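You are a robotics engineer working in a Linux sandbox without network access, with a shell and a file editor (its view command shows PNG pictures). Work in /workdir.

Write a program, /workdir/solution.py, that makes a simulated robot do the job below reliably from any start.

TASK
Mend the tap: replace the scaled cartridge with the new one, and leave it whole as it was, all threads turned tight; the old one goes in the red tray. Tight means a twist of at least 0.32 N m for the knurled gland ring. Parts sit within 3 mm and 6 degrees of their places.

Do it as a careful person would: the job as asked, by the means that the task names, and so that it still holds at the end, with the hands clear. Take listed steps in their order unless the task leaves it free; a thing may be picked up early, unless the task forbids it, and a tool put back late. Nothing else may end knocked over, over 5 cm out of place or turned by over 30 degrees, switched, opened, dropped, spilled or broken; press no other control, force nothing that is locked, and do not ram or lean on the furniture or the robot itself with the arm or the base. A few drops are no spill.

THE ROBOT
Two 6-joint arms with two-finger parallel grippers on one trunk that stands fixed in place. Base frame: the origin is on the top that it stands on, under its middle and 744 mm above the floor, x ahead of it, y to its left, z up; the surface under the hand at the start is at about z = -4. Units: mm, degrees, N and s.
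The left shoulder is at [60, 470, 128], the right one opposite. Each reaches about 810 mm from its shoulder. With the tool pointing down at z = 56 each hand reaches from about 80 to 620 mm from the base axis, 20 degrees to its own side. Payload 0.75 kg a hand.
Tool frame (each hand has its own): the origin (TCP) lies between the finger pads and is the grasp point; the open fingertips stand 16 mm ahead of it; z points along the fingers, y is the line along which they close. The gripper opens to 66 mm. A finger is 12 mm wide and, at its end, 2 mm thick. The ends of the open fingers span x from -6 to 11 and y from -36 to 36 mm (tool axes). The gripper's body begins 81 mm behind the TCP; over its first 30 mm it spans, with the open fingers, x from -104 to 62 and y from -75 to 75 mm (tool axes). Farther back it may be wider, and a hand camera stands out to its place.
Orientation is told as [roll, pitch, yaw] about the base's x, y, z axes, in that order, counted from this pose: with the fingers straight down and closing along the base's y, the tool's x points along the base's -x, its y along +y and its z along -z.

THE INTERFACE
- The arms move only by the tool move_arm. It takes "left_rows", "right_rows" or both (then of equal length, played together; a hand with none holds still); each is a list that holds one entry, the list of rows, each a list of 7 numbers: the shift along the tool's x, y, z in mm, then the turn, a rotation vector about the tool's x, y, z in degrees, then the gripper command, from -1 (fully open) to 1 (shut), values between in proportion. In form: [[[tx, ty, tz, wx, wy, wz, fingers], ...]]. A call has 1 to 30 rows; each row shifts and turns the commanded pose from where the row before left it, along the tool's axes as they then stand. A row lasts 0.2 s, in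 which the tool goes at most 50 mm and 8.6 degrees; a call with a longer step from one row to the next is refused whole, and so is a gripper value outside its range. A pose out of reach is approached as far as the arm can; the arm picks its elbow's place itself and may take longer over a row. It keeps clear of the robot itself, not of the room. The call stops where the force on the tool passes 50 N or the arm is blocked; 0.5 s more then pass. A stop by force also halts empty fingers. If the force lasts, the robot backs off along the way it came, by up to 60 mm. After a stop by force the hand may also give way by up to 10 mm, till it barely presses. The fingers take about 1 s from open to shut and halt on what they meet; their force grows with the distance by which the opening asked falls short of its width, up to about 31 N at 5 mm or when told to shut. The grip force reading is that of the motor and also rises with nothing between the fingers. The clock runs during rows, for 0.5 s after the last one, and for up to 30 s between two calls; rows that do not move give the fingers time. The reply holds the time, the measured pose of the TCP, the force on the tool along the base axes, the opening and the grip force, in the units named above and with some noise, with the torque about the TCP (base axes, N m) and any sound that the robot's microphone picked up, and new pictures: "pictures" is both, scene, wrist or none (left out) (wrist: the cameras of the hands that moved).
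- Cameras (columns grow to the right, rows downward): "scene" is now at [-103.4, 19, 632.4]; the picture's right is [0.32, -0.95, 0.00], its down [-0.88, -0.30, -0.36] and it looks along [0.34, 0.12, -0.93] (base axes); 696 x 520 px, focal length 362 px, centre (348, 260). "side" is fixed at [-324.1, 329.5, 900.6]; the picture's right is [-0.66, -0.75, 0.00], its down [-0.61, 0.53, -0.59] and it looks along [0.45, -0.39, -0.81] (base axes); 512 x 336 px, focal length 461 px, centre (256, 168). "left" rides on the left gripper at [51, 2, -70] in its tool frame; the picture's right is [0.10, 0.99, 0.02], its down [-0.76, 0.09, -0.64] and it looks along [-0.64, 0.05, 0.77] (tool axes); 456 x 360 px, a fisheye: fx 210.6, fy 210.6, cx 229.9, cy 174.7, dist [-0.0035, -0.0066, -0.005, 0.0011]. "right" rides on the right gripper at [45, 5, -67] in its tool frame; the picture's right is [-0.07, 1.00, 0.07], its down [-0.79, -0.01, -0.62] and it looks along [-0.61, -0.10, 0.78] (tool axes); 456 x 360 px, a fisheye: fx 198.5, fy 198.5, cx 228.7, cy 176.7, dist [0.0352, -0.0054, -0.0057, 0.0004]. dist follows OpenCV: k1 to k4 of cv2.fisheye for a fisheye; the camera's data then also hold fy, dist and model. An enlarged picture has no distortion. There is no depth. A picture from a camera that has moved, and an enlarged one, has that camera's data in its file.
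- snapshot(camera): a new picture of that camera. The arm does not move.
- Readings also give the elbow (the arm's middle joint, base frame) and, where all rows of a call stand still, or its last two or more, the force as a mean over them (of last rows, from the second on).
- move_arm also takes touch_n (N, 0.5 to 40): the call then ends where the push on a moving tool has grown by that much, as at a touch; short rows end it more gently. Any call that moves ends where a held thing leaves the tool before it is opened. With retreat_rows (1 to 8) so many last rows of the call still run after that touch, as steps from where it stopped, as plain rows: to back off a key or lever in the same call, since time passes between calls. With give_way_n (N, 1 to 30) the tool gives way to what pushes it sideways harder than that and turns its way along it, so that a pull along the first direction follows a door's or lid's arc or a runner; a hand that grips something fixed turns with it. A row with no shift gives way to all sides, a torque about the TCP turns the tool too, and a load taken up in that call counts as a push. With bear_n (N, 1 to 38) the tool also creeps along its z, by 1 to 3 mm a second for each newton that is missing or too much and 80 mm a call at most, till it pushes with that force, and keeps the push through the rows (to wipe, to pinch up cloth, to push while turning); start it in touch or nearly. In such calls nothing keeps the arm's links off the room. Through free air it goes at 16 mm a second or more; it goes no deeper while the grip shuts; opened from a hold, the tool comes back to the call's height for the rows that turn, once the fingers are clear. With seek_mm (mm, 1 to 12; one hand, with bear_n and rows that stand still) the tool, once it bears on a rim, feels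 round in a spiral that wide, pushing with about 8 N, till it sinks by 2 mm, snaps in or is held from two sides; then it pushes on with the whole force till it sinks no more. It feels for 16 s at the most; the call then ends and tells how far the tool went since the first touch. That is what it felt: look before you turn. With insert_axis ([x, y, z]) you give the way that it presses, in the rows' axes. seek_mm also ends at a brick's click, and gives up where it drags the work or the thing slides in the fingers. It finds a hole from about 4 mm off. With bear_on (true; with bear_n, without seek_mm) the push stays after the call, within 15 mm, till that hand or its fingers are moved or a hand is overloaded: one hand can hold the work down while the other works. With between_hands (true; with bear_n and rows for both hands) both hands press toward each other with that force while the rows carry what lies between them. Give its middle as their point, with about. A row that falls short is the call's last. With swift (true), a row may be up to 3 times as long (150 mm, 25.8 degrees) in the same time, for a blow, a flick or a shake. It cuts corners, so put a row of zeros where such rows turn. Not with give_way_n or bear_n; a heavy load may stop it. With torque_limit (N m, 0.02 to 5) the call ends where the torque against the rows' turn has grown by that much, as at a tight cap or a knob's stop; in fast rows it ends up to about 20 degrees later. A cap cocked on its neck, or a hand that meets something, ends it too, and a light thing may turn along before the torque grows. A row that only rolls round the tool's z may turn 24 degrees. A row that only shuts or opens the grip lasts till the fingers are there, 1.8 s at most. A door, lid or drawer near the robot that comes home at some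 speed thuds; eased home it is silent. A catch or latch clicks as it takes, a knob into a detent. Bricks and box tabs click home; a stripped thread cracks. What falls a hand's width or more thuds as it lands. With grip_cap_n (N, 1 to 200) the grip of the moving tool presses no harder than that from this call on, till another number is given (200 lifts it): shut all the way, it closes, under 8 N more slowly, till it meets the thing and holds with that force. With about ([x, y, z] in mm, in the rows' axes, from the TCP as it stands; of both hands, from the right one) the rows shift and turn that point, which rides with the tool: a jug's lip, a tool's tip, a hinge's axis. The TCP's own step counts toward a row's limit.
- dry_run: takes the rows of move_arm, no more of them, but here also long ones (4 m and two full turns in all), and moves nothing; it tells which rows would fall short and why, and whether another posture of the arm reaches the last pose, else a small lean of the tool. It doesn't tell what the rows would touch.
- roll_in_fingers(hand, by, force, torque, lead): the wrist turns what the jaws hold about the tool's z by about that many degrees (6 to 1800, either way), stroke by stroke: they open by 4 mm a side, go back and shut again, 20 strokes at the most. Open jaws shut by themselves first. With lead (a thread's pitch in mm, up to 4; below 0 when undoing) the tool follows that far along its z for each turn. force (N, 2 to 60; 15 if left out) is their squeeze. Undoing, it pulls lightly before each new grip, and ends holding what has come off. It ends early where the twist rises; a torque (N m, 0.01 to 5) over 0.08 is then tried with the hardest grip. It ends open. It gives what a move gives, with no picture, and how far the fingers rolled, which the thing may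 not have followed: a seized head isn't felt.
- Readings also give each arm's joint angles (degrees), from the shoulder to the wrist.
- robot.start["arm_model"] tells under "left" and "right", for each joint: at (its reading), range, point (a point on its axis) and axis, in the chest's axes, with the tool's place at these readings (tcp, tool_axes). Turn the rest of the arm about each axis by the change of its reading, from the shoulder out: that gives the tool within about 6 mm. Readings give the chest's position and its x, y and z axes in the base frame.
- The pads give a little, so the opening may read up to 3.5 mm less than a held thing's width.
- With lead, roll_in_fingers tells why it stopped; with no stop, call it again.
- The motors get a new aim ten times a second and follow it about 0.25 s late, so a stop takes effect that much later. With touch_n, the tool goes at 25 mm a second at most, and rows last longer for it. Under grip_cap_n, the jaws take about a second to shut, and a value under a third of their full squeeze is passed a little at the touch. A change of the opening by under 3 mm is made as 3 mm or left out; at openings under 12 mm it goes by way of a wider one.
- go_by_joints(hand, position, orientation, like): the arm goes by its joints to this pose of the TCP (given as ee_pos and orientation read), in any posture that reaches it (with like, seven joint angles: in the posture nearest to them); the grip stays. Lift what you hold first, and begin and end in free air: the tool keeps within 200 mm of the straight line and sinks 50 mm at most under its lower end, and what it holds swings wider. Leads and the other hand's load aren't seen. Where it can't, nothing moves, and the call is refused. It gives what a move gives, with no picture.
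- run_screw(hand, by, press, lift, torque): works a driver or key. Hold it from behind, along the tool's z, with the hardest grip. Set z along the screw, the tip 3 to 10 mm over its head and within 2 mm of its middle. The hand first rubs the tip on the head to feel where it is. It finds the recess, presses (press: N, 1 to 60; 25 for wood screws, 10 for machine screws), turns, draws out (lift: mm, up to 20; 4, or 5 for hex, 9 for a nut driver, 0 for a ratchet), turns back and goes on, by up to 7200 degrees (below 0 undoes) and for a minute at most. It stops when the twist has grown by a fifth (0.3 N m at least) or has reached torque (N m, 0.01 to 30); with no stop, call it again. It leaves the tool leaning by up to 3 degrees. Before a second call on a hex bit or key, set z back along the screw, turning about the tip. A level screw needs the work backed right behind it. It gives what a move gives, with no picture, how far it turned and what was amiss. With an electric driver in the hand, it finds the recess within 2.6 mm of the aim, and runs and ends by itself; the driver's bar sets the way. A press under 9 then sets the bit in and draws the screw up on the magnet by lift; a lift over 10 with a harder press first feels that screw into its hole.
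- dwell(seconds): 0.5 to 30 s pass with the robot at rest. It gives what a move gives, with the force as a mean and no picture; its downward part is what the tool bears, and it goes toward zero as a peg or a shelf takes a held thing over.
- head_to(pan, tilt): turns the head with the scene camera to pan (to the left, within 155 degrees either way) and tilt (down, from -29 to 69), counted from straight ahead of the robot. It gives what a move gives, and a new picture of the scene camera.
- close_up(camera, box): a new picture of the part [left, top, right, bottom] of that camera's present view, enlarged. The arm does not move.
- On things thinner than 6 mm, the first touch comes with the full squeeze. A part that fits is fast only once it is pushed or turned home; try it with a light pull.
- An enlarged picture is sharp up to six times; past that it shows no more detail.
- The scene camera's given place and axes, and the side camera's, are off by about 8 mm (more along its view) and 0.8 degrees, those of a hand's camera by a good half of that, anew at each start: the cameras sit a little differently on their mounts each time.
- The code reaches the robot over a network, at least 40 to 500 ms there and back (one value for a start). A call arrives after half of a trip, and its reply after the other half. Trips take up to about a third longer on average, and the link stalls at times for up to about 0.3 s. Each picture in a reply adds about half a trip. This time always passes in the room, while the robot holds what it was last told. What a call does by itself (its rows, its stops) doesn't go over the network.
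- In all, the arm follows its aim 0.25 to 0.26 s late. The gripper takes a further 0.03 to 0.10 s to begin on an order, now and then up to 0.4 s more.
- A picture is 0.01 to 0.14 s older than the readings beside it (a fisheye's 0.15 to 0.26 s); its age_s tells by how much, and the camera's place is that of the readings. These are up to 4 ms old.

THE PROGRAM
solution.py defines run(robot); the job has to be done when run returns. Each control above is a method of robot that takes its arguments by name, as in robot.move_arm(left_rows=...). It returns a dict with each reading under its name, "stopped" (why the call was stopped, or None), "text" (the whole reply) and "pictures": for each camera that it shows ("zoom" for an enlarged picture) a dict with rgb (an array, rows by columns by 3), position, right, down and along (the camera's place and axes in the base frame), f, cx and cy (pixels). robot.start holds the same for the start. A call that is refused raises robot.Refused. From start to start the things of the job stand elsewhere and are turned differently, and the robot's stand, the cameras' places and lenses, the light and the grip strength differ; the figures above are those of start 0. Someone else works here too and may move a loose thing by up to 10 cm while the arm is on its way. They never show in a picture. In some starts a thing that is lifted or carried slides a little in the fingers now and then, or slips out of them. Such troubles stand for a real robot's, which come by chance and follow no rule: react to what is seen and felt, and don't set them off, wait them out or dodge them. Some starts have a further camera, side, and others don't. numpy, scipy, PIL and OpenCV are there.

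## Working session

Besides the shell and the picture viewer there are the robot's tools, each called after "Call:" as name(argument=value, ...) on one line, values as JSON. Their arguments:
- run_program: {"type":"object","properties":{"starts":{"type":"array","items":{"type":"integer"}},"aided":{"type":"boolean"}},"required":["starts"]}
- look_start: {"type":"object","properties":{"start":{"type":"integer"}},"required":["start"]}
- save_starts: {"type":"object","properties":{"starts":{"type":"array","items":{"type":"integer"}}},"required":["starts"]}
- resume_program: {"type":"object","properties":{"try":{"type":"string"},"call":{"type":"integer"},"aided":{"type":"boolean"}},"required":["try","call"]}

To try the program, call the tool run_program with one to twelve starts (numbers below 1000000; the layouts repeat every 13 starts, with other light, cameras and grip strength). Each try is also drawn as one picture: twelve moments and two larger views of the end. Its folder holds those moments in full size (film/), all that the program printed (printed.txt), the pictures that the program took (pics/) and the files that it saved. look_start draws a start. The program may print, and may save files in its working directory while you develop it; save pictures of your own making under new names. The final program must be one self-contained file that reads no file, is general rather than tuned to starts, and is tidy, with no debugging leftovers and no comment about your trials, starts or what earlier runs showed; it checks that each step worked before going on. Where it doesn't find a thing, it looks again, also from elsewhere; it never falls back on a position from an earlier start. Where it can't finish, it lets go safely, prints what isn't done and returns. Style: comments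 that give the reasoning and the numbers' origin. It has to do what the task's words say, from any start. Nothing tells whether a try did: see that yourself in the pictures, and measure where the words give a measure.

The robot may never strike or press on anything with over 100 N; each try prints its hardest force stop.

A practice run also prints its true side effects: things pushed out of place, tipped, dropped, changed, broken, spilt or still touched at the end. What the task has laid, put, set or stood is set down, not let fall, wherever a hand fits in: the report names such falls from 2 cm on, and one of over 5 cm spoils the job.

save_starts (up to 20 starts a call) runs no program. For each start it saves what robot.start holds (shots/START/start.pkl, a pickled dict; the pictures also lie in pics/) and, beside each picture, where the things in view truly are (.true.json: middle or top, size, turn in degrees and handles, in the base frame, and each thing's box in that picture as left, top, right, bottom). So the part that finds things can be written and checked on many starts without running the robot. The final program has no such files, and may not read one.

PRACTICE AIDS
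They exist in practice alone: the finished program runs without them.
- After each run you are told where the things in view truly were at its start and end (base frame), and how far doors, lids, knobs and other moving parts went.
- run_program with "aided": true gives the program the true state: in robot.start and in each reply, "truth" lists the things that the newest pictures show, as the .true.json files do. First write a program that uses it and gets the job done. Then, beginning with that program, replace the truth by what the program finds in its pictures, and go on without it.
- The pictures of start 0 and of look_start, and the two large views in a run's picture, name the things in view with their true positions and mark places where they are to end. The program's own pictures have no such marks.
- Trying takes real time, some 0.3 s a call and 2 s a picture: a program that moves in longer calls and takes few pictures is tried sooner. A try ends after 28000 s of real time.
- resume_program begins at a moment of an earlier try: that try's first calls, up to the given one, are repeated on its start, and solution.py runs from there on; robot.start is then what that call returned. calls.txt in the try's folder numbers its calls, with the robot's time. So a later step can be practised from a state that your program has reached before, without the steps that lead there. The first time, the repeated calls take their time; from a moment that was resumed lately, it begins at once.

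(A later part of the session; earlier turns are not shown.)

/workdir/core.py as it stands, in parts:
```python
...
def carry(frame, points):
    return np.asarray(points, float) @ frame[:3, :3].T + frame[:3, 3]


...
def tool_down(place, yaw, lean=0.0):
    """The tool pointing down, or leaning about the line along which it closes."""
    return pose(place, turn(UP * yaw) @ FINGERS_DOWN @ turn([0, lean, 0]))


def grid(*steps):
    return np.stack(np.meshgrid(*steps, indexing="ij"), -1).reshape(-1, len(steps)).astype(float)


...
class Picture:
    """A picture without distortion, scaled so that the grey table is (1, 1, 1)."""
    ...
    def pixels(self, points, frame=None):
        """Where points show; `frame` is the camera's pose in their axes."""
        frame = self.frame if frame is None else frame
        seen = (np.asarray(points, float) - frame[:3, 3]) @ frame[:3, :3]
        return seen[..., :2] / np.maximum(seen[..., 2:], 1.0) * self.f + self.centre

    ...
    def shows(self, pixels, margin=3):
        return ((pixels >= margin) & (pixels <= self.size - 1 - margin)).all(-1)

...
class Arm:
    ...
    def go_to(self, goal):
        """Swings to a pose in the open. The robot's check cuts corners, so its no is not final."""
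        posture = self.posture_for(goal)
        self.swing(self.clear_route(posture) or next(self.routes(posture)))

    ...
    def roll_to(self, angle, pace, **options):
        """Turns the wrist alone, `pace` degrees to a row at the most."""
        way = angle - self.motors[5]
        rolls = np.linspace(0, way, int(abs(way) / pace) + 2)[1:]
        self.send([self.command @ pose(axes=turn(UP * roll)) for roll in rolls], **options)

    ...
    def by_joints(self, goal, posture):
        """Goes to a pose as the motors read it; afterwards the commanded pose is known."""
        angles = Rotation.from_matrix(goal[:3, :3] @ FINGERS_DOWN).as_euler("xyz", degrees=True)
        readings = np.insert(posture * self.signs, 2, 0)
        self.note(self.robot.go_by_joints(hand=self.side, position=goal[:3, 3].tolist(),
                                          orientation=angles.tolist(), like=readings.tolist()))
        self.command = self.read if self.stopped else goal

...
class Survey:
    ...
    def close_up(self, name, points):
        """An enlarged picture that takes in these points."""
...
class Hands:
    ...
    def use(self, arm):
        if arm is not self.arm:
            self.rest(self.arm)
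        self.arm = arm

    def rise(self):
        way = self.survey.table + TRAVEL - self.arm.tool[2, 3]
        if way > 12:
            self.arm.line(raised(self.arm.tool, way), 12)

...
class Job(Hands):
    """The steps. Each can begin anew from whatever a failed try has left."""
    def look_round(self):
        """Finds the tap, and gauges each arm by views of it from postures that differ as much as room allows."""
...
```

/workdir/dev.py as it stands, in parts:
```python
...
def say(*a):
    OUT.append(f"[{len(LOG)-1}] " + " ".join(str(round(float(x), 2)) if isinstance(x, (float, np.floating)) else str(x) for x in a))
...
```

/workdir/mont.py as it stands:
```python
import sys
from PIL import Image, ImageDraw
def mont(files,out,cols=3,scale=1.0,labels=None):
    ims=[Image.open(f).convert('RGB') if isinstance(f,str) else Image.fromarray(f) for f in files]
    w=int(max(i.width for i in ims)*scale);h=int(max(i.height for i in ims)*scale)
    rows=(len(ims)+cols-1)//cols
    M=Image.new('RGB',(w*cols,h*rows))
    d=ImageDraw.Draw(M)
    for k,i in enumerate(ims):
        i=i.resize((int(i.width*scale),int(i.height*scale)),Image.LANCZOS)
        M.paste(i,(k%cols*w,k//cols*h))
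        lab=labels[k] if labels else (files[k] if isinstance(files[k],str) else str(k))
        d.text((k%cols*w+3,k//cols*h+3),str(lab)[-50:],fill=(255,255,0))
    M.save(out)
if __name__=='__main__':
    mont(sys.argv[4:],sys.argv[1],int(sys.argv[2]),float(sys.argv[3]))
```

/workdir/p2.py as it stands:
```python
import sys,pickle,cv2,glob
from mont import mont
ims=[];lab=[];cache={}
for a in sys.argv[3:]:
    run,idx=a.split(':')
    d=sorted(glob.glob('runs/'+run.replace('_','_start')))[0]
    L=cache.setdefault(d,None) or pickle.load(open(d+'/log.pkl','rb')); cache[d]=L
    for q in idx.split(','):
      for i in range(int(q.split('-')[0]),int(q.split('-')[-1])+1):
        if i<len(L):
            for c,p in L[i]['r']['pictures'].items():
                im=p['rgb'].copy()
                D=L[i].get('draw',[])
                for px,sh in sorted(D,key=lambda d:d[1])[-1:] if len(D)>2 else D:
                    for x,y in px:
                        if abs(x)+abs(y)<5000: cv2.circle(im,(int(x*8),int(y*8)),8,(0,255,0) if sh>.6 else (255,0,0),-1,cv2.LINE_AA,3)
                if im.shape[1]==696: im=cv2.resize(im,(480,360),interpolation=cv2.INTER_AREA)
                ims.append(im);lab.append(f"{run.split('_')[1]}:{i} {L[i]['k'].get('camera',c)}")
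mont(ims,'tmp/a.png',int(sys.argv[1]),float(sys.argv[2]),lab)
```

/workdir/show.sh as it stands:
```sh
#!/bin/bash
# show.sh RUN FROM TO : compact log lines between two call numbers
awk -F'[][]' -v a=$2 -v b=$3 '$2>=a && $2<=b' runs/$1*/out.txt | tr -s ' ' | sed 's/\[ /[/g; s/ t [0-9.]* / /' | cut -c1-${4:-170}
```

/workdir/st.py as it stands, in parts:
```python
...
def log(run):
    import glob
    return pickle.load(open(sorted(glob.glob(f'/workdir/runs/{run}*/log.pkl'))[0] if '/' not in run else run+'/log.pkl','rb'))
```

Call:
run_program(starts=[2001,2002,2003,2004,2005,2006,2007,2008,2009,2010,2011,2012])

```text
start 2001: the program ran to its end; ended at 847 s after 487 calls; force stops 0; side effects: none; picture: runs/072_start2001/film.png
truly, at the start (base frame, mm): new cartridge middle [127.0, -345.0, 32.0], turned -115.0 degrees; knurled gland ring middle [128.0, -122.0, 100.0], turned -2.0 degrees; blue tap knob middle [128.0, -122.0, 132.0], turned -93.0 degrees; scaled cartridge middle [128.0, -122.0, 102.0], turned -93.0 degrees; red tray top [128.0, 156.0, 3.0], turned -61.0 degrees; leaflet middle [401.0, -256.0, 136.0], turned -109.0 degrees
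truly, at the end (base frame, mm): new cartridge middle [128.0, -122.0, 102.0], turned -99.0 degrees; knurled gland ring middle [128.0, -122.0, 100.0], turned -90.0 degrees; blue tap knob middle [128.0, -122.0, 132.0], turned -82.0 degrees; scaled cartridge middle [126.0, 154.0, 36.0], turned 75.0 degrees; red tray top [128.0, 156.0, 3.0], turned -61.0 degrees; leaflet middle [401.0, -256.0, 136.0], turned -109.0 degrees; red tray middle [128.0, 156.0, 14.0], turned -61.0 degrees
The tap is mended.

start 2002: the program ran to its end; ended at 825 s after 542 calls; force stops 0; side effects: none; picture: runs/072_start2002/film.png
truly, at the start (base frame, mm): new cartridge middle [110.0, -191.0, 28.0], turned -107.0 degrees; knurled gland ring middle [111.0, -55.0, 96.0], turned -99.0 degrees; blue tap knob middle [111.0, -55.0, 129.0], turned -99.0 degrees; red tray top [151.0, 264.0, 0.0], turned -98.0 degrees; leaflet middle [316.0, -243.0, 121.0], turned -82.0 degrees; red tray middle [151.0, 264.0, 11.0], turned -98.0 degrees
truly, at the end (base frame, mm): new cartridge middle [111.0, -55.0, 99.0], turned -44.0 degrees; knurled gland ring middle [111.0, -55.0, 96.0], turned -82.0 degrees; blue tap knob middle [111.0, -55.0, 129.0], turned -109.0 degrees; scaled cartridge middle [149.0, 261.0, 32.0], turned 81.0 degrees; red tray top [151.0, 264.0, 0.0], turned -98.0 degrees; leaflet middle [316.0, -243.0, 121.0], turned -82.0 degrees; red tray middle [151.0, 264.0, 11.0], turned -98.0 degrees
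367 screw_ring Trouble: stopped in row 4 (right hand): the held thing left the tool; the commanded pose is now the measured one
The tap is mended.

start 2003: the program ran to its end; ended at 825 s after 751 calls; force stops 0; side effects: none; picture: runs/072_start2003/film.png
truly, at the start (base frame, mm): new cartridge middle [67.0, -342.0, 23.0], turned -125.0 degrees; knurled gland ring middle [107.0, -121.0, 89.0], turned -99.0 degrees; blue tap knob middle [107.0, -121.0, 121.0], turned -99.0 degrees; scaled cartridge middle [107.0, -121.0, 92.0], turned -99.0 degrees; red tray top [142.0, 188.0, -4.0], turned -80.0 degrees; leaflet middle [336.0, -167.0, 132.0], turned -92.0 degrees
truly, at the end (base frame, mm): new cartridge middle [107.0, -120.0, 92.0], turned -132.0 degrees; knurled gland ring middle [107.0, -121.0, 89.0], turned 18.0 degrees; blue tap knob middle [107.0, -121.0, 121.0], turned -99.0 degrees; scaled cartridge middle [139.0, 185.0, 27.0], turned 51.0 degrees; red tray top [142.0, 188.0, -4.0], turned -80.0 degrees; leaflet middle [336.0, -167.0, 132.0], turned -92.0 degrees; red tray middle [142.0, 188.0, 7.0], turned -80.0 degrees
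The tap is mended.

start 2004: the program ran to its end; ended at 713 s after 467 calls; force stops 0; side effects: none; picture: runs/072_start2004/film.png
truly, at the start (base frame, mm): new cartridge middle [158.0, -313.0, 22.0], turned -94.0 degrees; knurled gland ring middle [137.0, -90.0, 88.0], turned 109.0 degrees; blue tap knob middle [137.0, -90.0, 119.0], turned -81.0 degrees; red tray top [48.0, 228.0, -6.0], turned -111.0 degrees; leaflet middle [358.0, -244.0, 125.0], turned -69.0 degrees
truly, at the end (base frame, mm): new cartridge middle [137.0, -90.0, 90.0], turned -95.0 degrees; knurled gland ring middle [137.0, -90.0, 87.0], turned 74.0 degrees; blue tap knob middle [137.0, -90.0, 119.0], turned -82.0 degrees; scaled cartridge middle [46.0, 222.0, 10.0], turned -13.0 degrees; red tray top [48.0, 228.0, -6.0], turned -111.0 degrees; leaflet middle [358.0, -244.0, 125.0], turned -69.0 degrees; red tray middle [48.0, 228.0, 5.0], turned -111.0 degrees
209 bin_old Trouble: stopped in row 9 (right hand): the held thing left the tool; the commanded pose is now the measured one
The tap is mended.

start 2005: the program ran to its end; ended at 758 s after 489 calls; force stops 0; side effects: none; picture: runs/072_start2005/film.png
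truly, at the start (base frame, mm): new cartridge middle [49.0, -226.0, 31.0], turned -108.0 degrees; knurled gland ring middle [119.0, -40.0, 99.0], turned -63.0 degrees; blue tap knob middle [119.0, -40.0, 130.0], turned -97.0 degrees; red tray top [80.0, 187.0, 4.0], turned -81.0 degrees; leaflet middle [324.0, -73.0, 126.0], turned -104.0 degrees; red tray middle [80.0, 187.0, 15.0], turned -81.0 degrees
truly, at the end (base frame, mm): new cartridge middle [119.0, -40.0, 100.0], turned -118.0 degrees; knurled gland ring middle [119.0, -40.0, 98.0], turned -146.0 degrees; blue tap knob middle [119.0, -40.0, 130.0], turned -99.0 degrees; scaled cartridge middle [77.0, 185.0, 35.0], turned 88.0 degrees; red tray top [80.0, 186.0, 4.0], turned -81.0 degrees; leaflet middle [324.0, -73.0, 126.0], turned -104.0 degrees; red tray middle [80.0, 186.0, 15.0], turned -81.0 degrees
The tap is mended.

start 2006: the program ran to its end; ended at 844 s after 506 calls; force stops 0; side effects: none; picture: runs/072_start2006/film.png
truly, at the start (base frame, mm): new cartridge middle [5.0, -339.0, 23.0], turned -99.0 degrees; knurled gland ring middle [114.0, -108.0, 90.0], turned -91.0 degrees; blue tap knob middle [114.0, -108.0, 122.0], turned -91.0 degrees; red tray top [110.0, 204.0, -5.0], turned -86.0 degrees; leaflet middle [342.0, -169.0, 121.0], turned -84.0 degrees
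truly, at the end (base frame, mm): new cartridge middle [114.0, -109.0, 93.0], turned -130.0 degrees; knurled gland ring middle [114.0, -108.0, 90.0], turned -114.0 degrees; blue tap knob middle [114.0, -108.0, 122.0], turned -18.0 degrees; scaled cartridge middle [109.0, 202.0, 27.0], turned 56.0 degrees; red tray top [110.0, 204.0, -5.0], turned -86.0 degrees; leaflet middle [342.0, -169.0, 121.0], turned -84.0 degrees; red tray middle [110.0, 204.0, 6.0], turned -86.0 degrees
438 push_knob Trouble: the knob is not where it was
The tap is mended.

start 2007: the program ran to its end; ended at 744 s after 456 calls; force stops 0; side effects: none; picture: runs/072_start2007/film.png
truly, at the start (base frame, mm): new cartridge middle [36.0, -243.0, 24.0], turned -102.0 degrees; knurled gland ring middle [121.0, -21.0, 90.0], turned -5.0 degrees; blue tap knob middle [121.0, -21.0, 122.0], turned -99.0 degrees; red tray top [176.0, 265.0, -4.0], turned -109.0 degrees; leaflet middle [328.0, -225.0, 120.0], turned -85.0 degrees; red tray middle [176.0, 265.0, 7.0], turned -109.0 degrees
truly, at the end (base frame, mm): new cartridge middle [122.0, -21.0, 93.0], turned -114.0 degrees; knurled gland ring middle [121.0, -21.0, 90.0], turned -162.0 degrees; blue tap knob middle [121.0, -21.0, 122.0], turned -99.0 degrees; scaled cartridge middle [176.0, 262.0, 28.0], turned 81.0 degrees; red tray top [177.0, 264.0, -4.0], turned -109.0 degrees; leaflet middle [328.0, -225.0, 120.0], turned -85.0 degrees; red tray middle [177.0, 264.0, 7.0], turned -109.0 degrees
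The tap is mended.

start 2008: the program ran to its end; ended at 836 s after 692 calls; force stops 0; side effects: none; picture: runs/072_start2008/film.png
truly, at the start (base frame, mm): new cartridge middle [140.0, -357.0, 21.0], turned -61.0 degrees; knurled gland ring middle [116.0, -125.0, 87.0], turned -90.0 degrees; blue tap knob middle [116.0, -125.0, 118.0], turned -90.0 degrees; red tray top [92.0, 191.0, -5.0], turned -84.0 degrees; leaflet middle [369.0, -219.0, 133.0], turned -107.0 degrees
truly, at the end (base frame, mm): new cartridge middle [116.0, -125.0, 89.0], turned -57.0 degrees; knurled gland ring middle [116.0, -125.0, 87.0], turned 106.0 degrees; blue tap knob middle [116.0, -125.0, 118.0], turned -153.0 degrees; scaled cartridge middle [90.0, 190.0, 26.0], turned -54.0 degrees; red tray top [92.0, 191.0, -5.0], turned -84.0 degrees; leaflet middle [369.0, -219.0, 133.0], turned -107.0 degrees; red tray middle [92.0, 191.0, 6.0], turned -84.0 degrees
627 push_knob Trouble: the knob is not where it was
The tap is mended.

start 2009: the program ran to its end; ended at 539 s after 365 calls; force stops 0; side effects: none; picture: runs/072_start2009/film.png
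truly, at the start (base frame, mm): new cartridge middle [145.0, -345.0, 28.0], turned -105.0 degrees; knurled gland ring middle [130.0, -104.0, 96.0], turned -88.0 degrees; blue tap knob middle [130.0, -104.0, 129.0], turned -88.0 degrees; red tray top [188.0, 110.0, -1.0], turned -100.0 degrees; leaflet middle [363.0, -194.0, 123.0], turned -70.0 degrees
truly, at the end (base frame, mm): new cartridge middle [131.0, -105.0, 100.0], turned -91.0 degrees; knurled gland ring middle [32.0, -85.0, 4.0], turned 142.0 degrees; blue tap knob middle [76.0, -233.0, 9.0], turned -38.0 degrees; scaled cartridge middle [187.0, 109.0, 32.0], turned 55.0 degrees; red tray top [188.0, 110.0, -1.0], turned -100.0 degrees; leaflet middle [363.0, -194.0, 123.0], turned -70.0 degrees; red tray middle [188.0, 110.0, 10.0], turned -100.0 degrees
340 screw_ring Trouble: the gland ring is not where it was
347 screw_ring Trouble: the left hand finds no way for the gland ring
350 screw_ring Trouble: the left hand finds no way for the gland ring
353 screw_ring Trouble: the left hand finds no way for the gland ring
356 screw_ring Trouble: the left hand finds no way for the gland ring
359 screw_ring Trouble: the left hand finds no way for the gland ring
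362 screw_ring Trouble: the left hand finds no way for the gland ring
365 screw_ring Trouble: the left hand finds no way for the gland ring
Not done: screw the gland ring tight; press the knob on; leave the old cartridge in the red tray

start 2010: the program ran to its end; ended at 677 s after 467 calls; force stops 0; side effects: none; picture: runs/072_start2010/film.png
truly, at the start (base frame, mm): new cartridge middle [141.0, -292.0, 24.0], turned -99.0 degrees; knurled gland ring middle [119.0, -126.0, 89.0], turned 15.0 degrees; blue tap knob middle [119.0, -126.0, 119.0], turned -90.0 degrees; red tray top [80.0, 201.0, -3.0], turned -50.0 degrees; leaflet middle [379.0, -126.0, 123.0], turned -105.0 degrees
truly, at the end (base frame, mm): new cartridge middle [119.0, -126.0, 91.0], turned -94.0 degrees; knurled gland ring middle [119.0, -126.0, 88.0], turned -7.0 degrees; blue tap knob middle [119.0, -126.0, 119.0], turned -90.0 degrees; scaled cartridge middle [79.0, 201.0, 28.0], turned 60.0 degrees; red tray top [80.0, 201.0, -3.0], turned -50.0 degrees; leaflet middle [379.0, -126.0, 123.0], turned -105.0 degrees; red tray middle [80.0, 201.0, 9.0], turned -50.0 degrees
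The tap is mended.

start 2011: the program ran to its end; ended at 815 s after 569 calls; force stops 0; side effects: none; picture: runs/072_start2011/film.png
truly, at the start (base frame, mm): new cartridge middle [63.0, -52.0, 26.0], turned -111.0 degrees; knurled gland ring middle [93.0, 119.0, 92.0], turned -154.0 degrees; blue tap knob middle [93.0, 119.0, 122.0], turned -105.0 degrees; red tray top [248.0, 371.0, -1.0], turned -137.0 degrees; red tray middle [248.0, 371.0, 11.0], turned -137.0 degrees
truly, at the end (base frame, mm): new cartridge middle [93.0, 119.0, 94.0], turned 153.0 degrees; knurled gland ring middle [-79.0, 34.0, 3.0], turned -129.0 degrees; blue tap knob middle [-17.0, 183.0, 7.0], turned -124.0 degrees; scaled cartridge middle [244.0, 369.0, 30.0], turned 77.0 degrees; red tray top [248.0, 370.0, -1.0], turned -137.0 degrees; red tray middle [248.0, 370.0, 11.0], turned -137.0 degrees; leaflet middle [283.0, -86.0, 122.0], turned -87.0 degrees
323 screw_ring Trouble: the gland ring is not where it was
374 screw_ring Trouble: the left arm fell short
425 screw_ring Trouble: the left arm fell short
476 screw_ring Trouble: the left arm fell short
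494 screw_ring Trouble: the right hand finds no way for the gland ring
549 screw_ring Trouble: the gland ring is not where it was
557 screw_ring Trouble: the left arm fell short
561 screw_ring Trouble: the left arm fell short
564 withdraw Trouble: the left arm fell short
567 withdraw Trouble: the left arm fell short
Not done: screw the gland ring tight; press the knob on; leave the old cartridge in the red tray

start 2012: the program ran to its end; ended at 749 s after 544 calls; force stops 0; side effects: none; picture: runs/072_start2012/film.png
truly, at the start (base frame, mm): new cartridge middle [98.0, -253.0, 26.0], turned -66.0 degrees; knurled gland ring middle [139.0, -104.0, 92.0], turned -123.0 degrees; blue tap knob middle [139.0, -104.0, 122.0], turned -86.0 degrees; red tray top [125.0, 226.0, -1.0], turned -115.0 degrees; leaflet middle [437.0, -69.0, 131.0], turned -69.0 degrees; red tray middle [125.0, 226.0, 11.0], turned -115.0 degrees
truly, at the end (base frame, mm): new cartridge middle [139.0, -105.0, 93.0], turned -70.0 degrees; knurled gland ring middle [139.0, -104.0, 91.0], turned 85.0 degrees; blue tap knob middle [139.0, -104.0, 122.0], turned -85.0 degrees; scaled cartridge middle [120.0, 222.0, 30.0], turned 69.0 degrees; red tray top [125.0, 227.0, -1.0], turned -115.0 degrees; red tray middle [125.0, 227.0, 11.0], turned -115.0 degrees; leaflet middle [437.0, -69.0, 131.0], turned -69.0 degrees
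336 insert_new Trouble: the new cartridge does not go home
The tap is mended.
```

```bash
cd /workdir && ./show.sh 072_start2009 330 350 200; echo; ./show.sh 072_start2011 315 380 200 | grep -v "share 0\.[012]"; python3 p2.py 3 1.0 072_2009:343-346 
```

```text
[330] r [274.8 -390.6 332.1] [-0. -0.4 20.1] F [-0.5 1.8 -8.6] Tz -0.02 w 41.4 0.1
[332] SEE loose ring share 0.62 moved [-0.53 1.28 1.15] [0.14 0.32] centre [9.5 -144.7 7.5] tilt 0.3
[334] r [274.9 -390.8 332.2] [-0.2 -0.4 20.1] F [-1.2 -2.3 -2.2] Tz 0.09 w 66.0 0.1
[336] r [9.9 -146. 182.4] [0.1 0. 98.9] F [-0.4 2.3 7.5] Tz 0.01 w 66.0 0.1
[337] r [10.7 -145.1 94.4] [0.1 0.1 98.9] F [-0.2 1.9 5.5] Tz 0.02 w 66.0 0.0
[338] SEE loose ring share 0.85 moved [-1.67 -1.31 -1.04] [-0.03 -0.34] centre [11.1 -146.2 5.4] tilt 0.3
[339] r [11.9 -146.9 48.3] [0.1 0.1 98.9] F [-1.1 2.7 6.5] Tz -0.01 w 66.0 0.1
[340] SEE loose ring share 0.03 moved [8.52 -0.42 0.09] [0.01 -0. ] centre [10.2 -137.7 6.5] tilt 0.0
[340] TROUBLE the gland ring is not where it was ['screw_ring', 'bring', 'fetch', 'pick_up']
[341] r [13.2 -147.7 180.5] [-0.1 0.3 98.7] F [-1.1 0. -10.1] Tz 0.03 w 66.0 0.0
[341] ===== screw_ring
[343] r [275.6 -389.6 332.7] [0.3 -0.4 20. ] F [-0.5 0.4 -8.1] Tz 0.06 w 66.0 0.2
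[345] SEE loose ring share 0.03 moved [12.72 16.08 -0.01] [-0.01 -0.01] centre [23.8 -130.1 6.4] tilt 0.0
[346] SEE loose ring share 0.87 moved [-0.69 0.86 2.08] [-0.26 -0.33] centre [34. -85.8 7.2] tilt 0.4
[347] l [273.3 393.4 334.9] [0.1 -1.1 -19.8] F [0.2 -0.8 -0.3] Tz 0.04 w 66.0 0.0
[347] TROUBLE the left hand finds no way for the gland ring ['screw_ring', 'bring', 'fetch', 'pick_up']
[347] ===== screw_ring
[349] SEE loose ring share 0.83 moved [0.03 -0.03 2.11] [-0.29 -0.36] centre [34. -85.8 7.3] tilt 0.5
[350] l [273.3 393.4 334.9] [0.1 -1.1 -19.8] F [-1.1 -2.1 -0.4] Tz 0.06 w 66.0 0.0
[350] TROUBLE the left hand finds no way for the gland ring ['screw_ring', 'bring', 'fetch', 'pick_up']
[350] ===== screw_ring

[315] SEE loose ring share 0.46 moved [-2.81 -0.71 -2.52] [0.01 0.08] centre [-50.8 117.3 3.6] tilt 0.1
[317] l [273.5 392.3 338.5] [0. -1.5 -19.5] F [6.5 -2.8 5. ] Tz -0.03 w 66.0 0.0
[319] l [-51.8 118.4 184.3] [-0.1 0.1 -127.5] F [-0.7 -1.9 7.7] Tz 0.07 w 66.0 0.0
[320] l [-51.2 117.2 95.6] [-0.1 0.2 -127.4] F [-1.2 -3.5 6.6] Tz 0.08 w 66.0 0.1
[321] SEE loose ring share 0.82 moved [-1.29 -1.04 -2.9 ] [-0.29 0.14] centre [-50.8 118.9 3.2] tilt 0.3
[322] l [-51. 118.5 48.1] [-0.1 0. -127.2] F [-1.4 -3.2 7.1] Tz -0.05 w 66.0 0.1
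[323] TROUBLE the gland ring is not where it was ['screw_ring', 'bring', 'fetch', 'pick_up']
[324] l [-52. 117.9 181.1] [-0.3 0.1 -127.3] F [-0.5 0.7 -8.4] Tz -0.04 w 66.0 0.1
[324] ===== screw_ring
[326] l [275.4 392. 338. ] [0.1 -1.4 -19.8] F [8.3 -3.9 8.8] Tz 0.04 w 66.0 0.0
[334] l [275.4 392.3 337.9] [0.1 -1.4 -19.8] F [8. -4. 8.4] Tz 0.04 w 66.0 0.0
[336] l [110.9 180.7 259.5] [-0.1 9.7 -79.7] F [0.6 -2.2 6.8] Tz -0.02 w 66.0 0.1
[340] SEE loose ring share 0.43 moved [1.12 5.89 -3.47] [0.13 0.33] centre [113.5 179.9 43.8] tilt 90.3
[346] l [-9.6 180.4 259.2] [-0.1 10.3 -115. ] F [4.8 13.2 -9.8] Tz -0.01 w 66.0 0.0
[349] SEE loose ring share 0.73 moved [0.51 0.5 -1.04] [0.02 -0.03] centre [-75.9 34.3 4.7] tilt 0.0
[361] l [-9.6 180.4 259.2] [-0.1 10.3 -115. ] F [4.4 12.8 -10.4] Tz 0.02 w 66.0 0.1
[373] l [-82.9 75.8 205.9] [-2.8 23.9 -178.9] F [9. 18.3 -6.7] Tz 0.12 w 66.0 0.1 left hand out of reach, approached as far as the arm can: row 22 (row 22: the arm would meet the robot's body; short b
[374] l [-83.3 75.3 204.1] [-3. 24. -179.] F [1.4 1.6 2.6] Tz -0.04 w 66.0 0.1
[374] TROUBLE the left arm fell short ['screw_ring', 'bring', 'fetch', 'pick_up']
[374] ===== screw_ring
[376] l [274.4 390.6 330.6] [0. -0.1 -19.6] F [6.6 -4.2 3.2] Tz 0.03 w 66.0 0.0
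```

View /workdir/tmp/a.png

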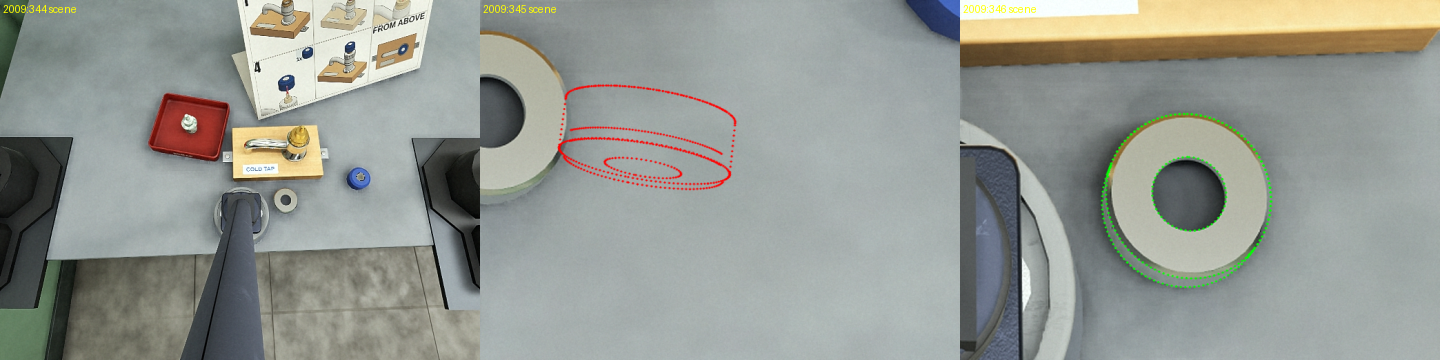

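```bash
cd /workdir && grep -n "" runs/072_start2011/out.txt | grep -E "fell short|out of reach" | cut -c1-420 | sed 's/.*Tz//' | head -20; grep -n "BLOCK_TOP\|^RIM\|KNOB_EDGE\|^PAD\|^TIP\|FINGER_EDGES" src/30_tapfit.py | head; sed -n 1,40p src/30_tapfit.py; cat > x20.py <<'E'

def run(robot):
    job = Job(robot)
    job.look_round()
    arm = job.arms['right']; job.use(arm); job.rise()
    arm.go_to(tool_down([150, -150, 300], 70))
    for lean in (70, -70):
        goal = tool_down([120, 30, 300], 80, lean)
        say(lean, goal[:3, 2])
        if goal[1, 2] > 0: break
    arm.by_joints(goal, arm.motors)
    say(arm.motors)
    for roll in range(-165, 166, 15):
        arm.roll_to(roll, 22)
        job.survey.close_up('scene', carry(arm.tool, grid([-100, 100], [-100, 100], [-220, 20])))
E
./build.sh dev x20.py
```

```text
 0.12 w 66.0 0.1 left hand out of reach, approached as far as the arm can: row 22 (row 22: the arm would meet the robot's body; short by 21.0 mm and 3.0 degrees)
324:[374] TROUBLE the left arm fell short ['screw_ring', 'bring', 'fetch', 'pick_up']
 -0.1 w 66.0 0.0 left hand out of reach, approached as far as the arm can: row 22 (row 22: the arm would meet the robot's body; short by 21.0 mm and 3.0 degrees)
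349:[425] TROUBLE the left arm fell short ['screw_ring', 'bring', 'fetch', 'pick_up']
 -0.12 w 66.0 0.1 left hand out of reach, approached as far as the arm can: row 22 (row 22: the arm would meet the robot's body; short by 22.0 mm and 3.0 degrees)
374:[476] TROUBLE the left arm fell short ['screw_ring', 'bring', 'fetch', 'pick_up']
 0.1 w 66.0 0.0 left hand out of reach, approached as far as the arm can: row 3 (row 3: the arm would meet the robot's body; short by 18.0 mm and 3.0 degrees)
422:[557] TROUBLE the left arm fell short ['screw_ring', 'bring', 'is_off', 'find']
 -0.03 w 66.0 0.1 left hand out of reach, approached as far as the arm can: row 2 (row 2: the arm would meet the robot's body; short by 17.0 mm and 2.0 degrees)
426:[561] TROUBLE the left arm fell short ['screw_ring', 'bring', 'is_off', 'find']
 -0.12 w 66.0 0.1 left hand out of reach, approached as far as the arm can: row 2 (row 2: the arm would meet the robot's body; short by 15.0 mm and 4.0 degrees)
430:[564] TROUBLE the left arm fell short ['withdraw', 'rest', 'go_to', 'swing']
 -0.12 w 66.0 0.0 left hand out of reach, approached as far as the arm can: row 3 (row 3: the arm would meet the robot's body; short by 25.0 mm and 6.0 degrees)
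434:[567] TROUBLE the left arm fell short ['withdraw', 'rest', 'go_to', 'swing']
6:BLOCK_X, BLOCK_Y, BLOCK_TOP = (-52.3, 118.9), (-52.3, 52.3), 25.5
8:KNOB_EDGE = (20.0, 136.3)  # radius and height of the seated knob's upper edge
9:RIM = (17.0, 97.0)  # and of the threaded mouth of the bore
32:        height = 0 if (eye[:2] - first) @ outward > 0 else BLOCK_TOP  # is that side in view?
36:        edges.append(line_points([*first, BLOCK_TOP], [*last, BLOCK_TOP], int(length(last - first) / 3)))
38:        near = np.degrees(np.arccos(min(1, KNOB_EDGE[0] / length(eye[:2])))) + 10
40:        edges.append((circle(*KNOB_EDGE, far_arc), circle(1, 0, far_arc - 90)))
49:        behind_tap = (sample(picture.covered([PILLAR, SPOUT], frame), pixels) > 0) & (points[:, 2] <= BLOCK_TOP)
59:    box = np.array([[*corner, z] for corner in corners_of(BLOCK_X, BLOCK_Y) for z in (0, BLOCK_TOP)])
77:    points = np.c_[x, y, np.full(len(x), BLOCK_TOP)]
# ---------------------------------------------------------------- the tap as a gauge
# The tap's frame: origin on the table under the pillar, x along the spout.
# Sizes were measured in close-ups and hold for a knob 40 mm wide; the whole
# tap is some percent larger or smaller, and that scale is found each time.

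BLOCK_X, BLOCK_Y, BLOCK_TOP = (-52.3, 118.9), (-52.3, 52.3), 25.5
LABEL_X, LABEL_Y = (33.3, 100.5), (26.5, 45.9)
KNOB_EDGE = (20.0, 136.3)  # radius and height of the seated knob's upper edge
RIM = (17.0, 97.0)  # and of the threaded mouth of the bore
FLANGE = 100.0  # the height of a seated cartridge's flange
PILLAR = np.vstack([circle(27, 25), circle(26, 106), circle(23, 143)])
SPOUT = np.array([[x, y, z] for x in (0, 98) for y in (-11, 11) for z in (46, 88)])

# Hue, its spread and least saturation, after balancing on the table's grey.
WOOD = (38, 24, 0.14)
BLUE = (218, 35, 0.4)
BRASS = (42, 25, 0.4)
VERDIGRIS = (120, 55, 0.06)
RED = (0, 19, 0.5)


def corners_of(xs, ys):
    return np.array([(xs[0], ys[0]), (xs[1], ys[0]), (xs[1], ys[1]), (xs[0], ys[1])])


def tap_edges(eye, with_knob):
    """Points and directions of the edges across which wood ends or the knob begins."""
    edges = []
    block = corners_of(BLOCK_X, BLOCK_Y)
    for first, last in zip(block, np.roll(block, -1, 0)):
        outward = np.array([last[1] - first[1], first[0] - last[0]])
        height = 0 if (eye[:2] - first) @ outward > 0 else BLOCK_TOP  # is that side in view?
        edges.append(line_points([*first, height], [*last, height], 40))
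    label = corners_of(LABEL_X, LABEL_Y)[::-1]
    for first, last in zip(label, np.roll(label, -1, 0)):
        edges.append(line_points([*first, BLOCK_TOP], [*last, BLOCK_TOP], int(length(last - first) / 3)))
    if with_knob:
        near = np.degrees(np.arccos(min(1, KNOB_EDGE[0] / length(eye[:2])))) + 10
        far_arc = bearing(eye) + np.linspace(near, 360 - near, 40)
        edges.append((circle(*KNOB_EDGE, far_arc), circle(1, 0, far_arc - 90)))
```

Call:
run_program(starts=[2009], aided=true)

```text
start 2009: the program ran to its end; ended at 85 s after 76 calls; force stops 0; side effects: none; picture: runs/073_start2009/film.png
truly, at the start (base frame, mm): new cartridge middle [145.0, -345.0, 28.0], turned -105.0 degrees; knurled gland ring middle [130.0, -104.0, 96.0], turned -88.0 degrees; blue tap knob middle [130.0, -104.0, 129.0], turned -88.0 degrees; red tray top [188.0, 110.0, -1.0], turned -100.0 degrees; leaflet middle [363.0, -194.0, 123.0], turned -70.0 degrees
truly, at the end (base frame, mm): new cartridge middle [145.0, -345.0, 28.0], turned -105.0 degrees; knurled gland ring middle [130.0, -104.0, 96.0], turned -88.0 degrees; blue tap knob middle [130.0, -104.0, 129.0], turned -88.0 degrees; red tray top [188.0, 110.0, -1.0], turned -100.0 degrees; red tray middle [188.0, 110.0, 10.0], turned -100.0 degrees; leaflet middle [363.0, -194.0, 123.0], turned -70.0 degrees
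```

```bash
cd /workdir && ./show.sh 073_start2009 27 36; python3 p2.py 4 0.8 073_2009:32,36,40,44,48,52,54,58,62,66,70,74
```

```text
[27] fit sight_tap share 0.99 moved [-0.2 0.17 0.22] [-0.14 -0. 0.03]
[29] r [149.8 -148.8 296.6] [-0. 0.4 70.1] F [-0.9 0.7 -9.4] Tz -0.07 w 66.0 0.2
[29] 70 [-0.16 -0.93 -0.34]
[29] -70 [0.16 0.93 -0.34]
[30] r [121.1 34.7 285.5] [0.4 -68.5 79.4] F [0. 16.9 3.1] Tz -0.24 w 66.0 0.0
[30] [84.98 -4.8 109.11 -32.39 9.73 33.95]
[31] r [120.1 34.9 285.4] [38.9 62.2 -57.5] F [1.7 12. -0.9] Tz 0.18 w 66.0 0.0
[33] r [119.4 34.6 284.8] [14.5 67.8 -84.1] F [0.9 13.2 0.3] Tz -0.01 w 66.0 0.0
[35] r [119.8 34.7 285.6] [-28. 65.8 -130. ] F [-0.1 16.9 2.7] Tz -0.25 w 66.0 0.1
```

View /workdir/tmp/a.png

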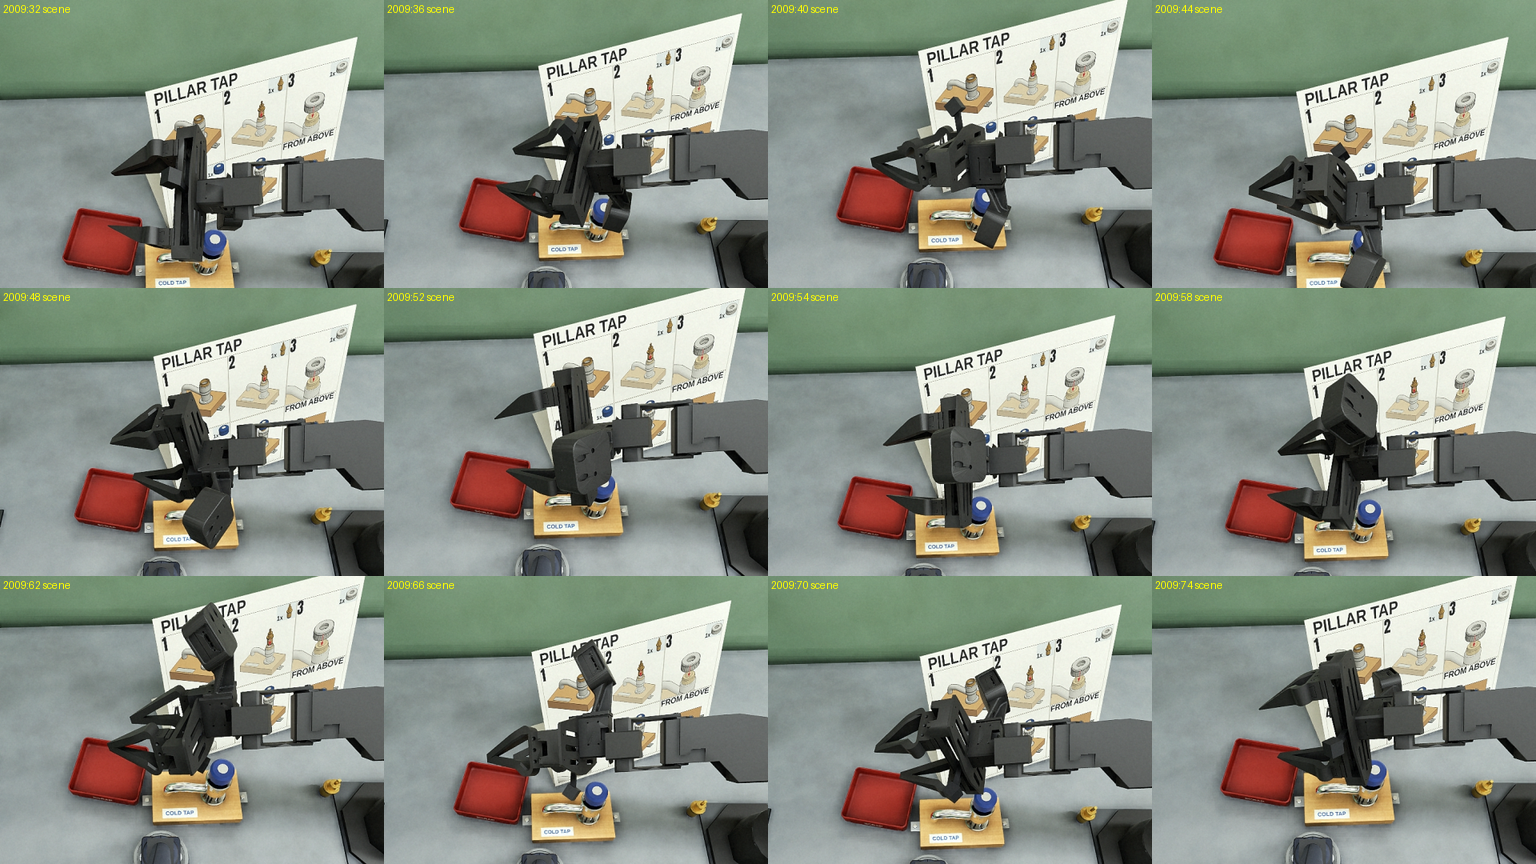

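```bash
cd /workdir && cat > tmp/carve.py <<'E'
import sys; sys.path.insert(0,'/workdir')
from st import *
L=log('073_start2009')
xs,ys,zs=np.arange(-130,100,2),np.arange(-100,101,2),np.arange(-200,30,2)
G=grid(xs,ys,zs); votes=np.zeros(len(G)); n=0
for i in range(32,77):
    e=L[i]
    if e['n']!='close_up': continue
    p=Picture(e['r']['pictures']['zoom'],e['frame'])
    m=((p.value<0.62)&(p.saturation<0.3)).astype(np.uint8)
    m=cv2.dilate(m,np.ones((3,3),np.uint8))
    px=p.pixels(carry(e['tools']['right'],G)).round().astype(int)
    ok=p.shows(px,0); v=np.ones(len(G)); v[ok]=m[px[ok,1],px[ok,0]]
    votes+=v; n+=1
V=(votes>=n-1).reshape(len(xs),len(ys),len(zs))
for k,z in enumerate(zs):
    if z%10==0 and V[:,:,k].any():
        s=V[:,:,k]
        def ext(sel): 
            q=xs[s[:,sel].any(1)]; return (int(q.min()),int(q.max())) if len(q) else None
        def exy(sel): 
            q=ys[s[sel].any(0)]; return (int(q.min()),int(q.max())) if len(q) else None
        print(z,'x all',ext(abs(ys)<200),'x |y|>45',ext(abs(ys)>45),'y all',exy(abs(xs)<200),'y x<-45',exy(xs<-45),'y x>42',exy(xs>42))
ims=[cv2.resize((V.any(a)*200).astype(np.uint8),None,fx=4,fy=4,interpolation=0) for a in (0,1,2)]
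H=max(i.shape[0] for i in ims)
cv2.imwrite('tmp/a.png',np.hstack([np.pad(i,((0,H-i.shape[0]),(0,5)),constant_values=60) for i in ims]))
E
python3 tmp/carve.py; grep -n -A6 "^FINGER_EDGES\|^PAD\|^TIP" src/30_tapfit.py
```

```text
-200 x all (-28, 28) x |y|>45 None y all (-28, 28) y x<-45 None y x>42 None
-190 x all (-28, 26) x |y|>45 None y all (-28, 28) y x<-45 None y x>42 None
-160 x all (-16, 14) x |y|>45 None y all (-16, 16) y x<-45 None y x>42 None
-150 x all (-24, 24) x |y|>45 None y all (-24, 26) y x<-45 None y x>42 None
-140 x all (-30, 30) x |y|>45 None y all (-30, 30) y x<-45 None y x>42 None
-130 x all (-86, 18) x |y|>45 None y all (-22, 24) y x<-45 (-22, 24) y x>42 None
-120 x all (-108, 12) x |y|>45 None y all (-34, 34) y x<-45 (-34, 34) y x>42 None
-110 x all (-114, 16) x |y|>45 None y all (-34, 30) y x<-45 (-34, 30) y x>42 None
-100 x all (-108, 24) x |y|>45 (-18, 14) y all (-68, 66) y x<-45 (-22, 22) y x>42 None
-90 x all (-38, 52) x |y|>45 (-30, 26) y all (-76, 76) y x<-45 None y x>42 (-8, 12)
-80 x all (-34, 58) x |y|>45 (-28, 24) y all (-76, 76) y x<-45 None y x>42 (-8, 14)
-70 x all (-26, 24) x |y|>45 (-26, 24) y all (-72, 72) y x<-45 None y x>42 None
-60 x all (-28, 26) x |y|>45 (-28, 26) y all (-62, 62) y x<-45 None y x>42 None
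-50 x all (-28, 26) x |y|>45 (-28, 26) y all (-60, 58) y x<-45 None y x>42 None
-40 x all (-24, 24) x |y|>45 (-24, 24) y all (-58, 58) y x<-45 None y x>42 None
-30 x all (-20, 20) x |y|>45 (-20, 20) y all (-56, 56) y x<-45 None y x>42 None
-20 x all (-16, 16) x |y|>45 (-16, 16) y all (-52, 52) y x<-45 None y x>42 None
-10 x all (-12, 14) x |y|>45 (-10, 12) y all (-46, 46) y x<-45 None y x>42 None
0 x all (-8, 12) x |y|>45 None y all (-42, 42) y x<-45 None y x>42 None
10 x all (-4, 10) x |y|>45 None y all (-38, 36) y x<-45 None y x>42 None
91:FINGER_EDGES = np.array([[(11.5, 8.8, 0), (8.1, 1.8, 16.5)], [(8.1, 0, 16.5), (-1.8, 0, 16.5)],
92-                         [(-1.8, 0, 16.5), (-8.2, 1.8, 0)]])
93:TIP, PAD = 16.5, 5.0  # how far the tips are ahead of the TCP, and of where the pads bear
94-
95-
96-def sight_fingers(picture, mount, width):
97-    """Fits the camera's pose on the hand to the black fingertips."""
98-    left = [line_points(*(edge + [0, width / 2, 0]), 15) for edge in FINGER_EDGES]
99-    edges = joined(left + [(points * [1, -1, 1], tangents * [-1, 1, -1]) for points, tangents in left])
```

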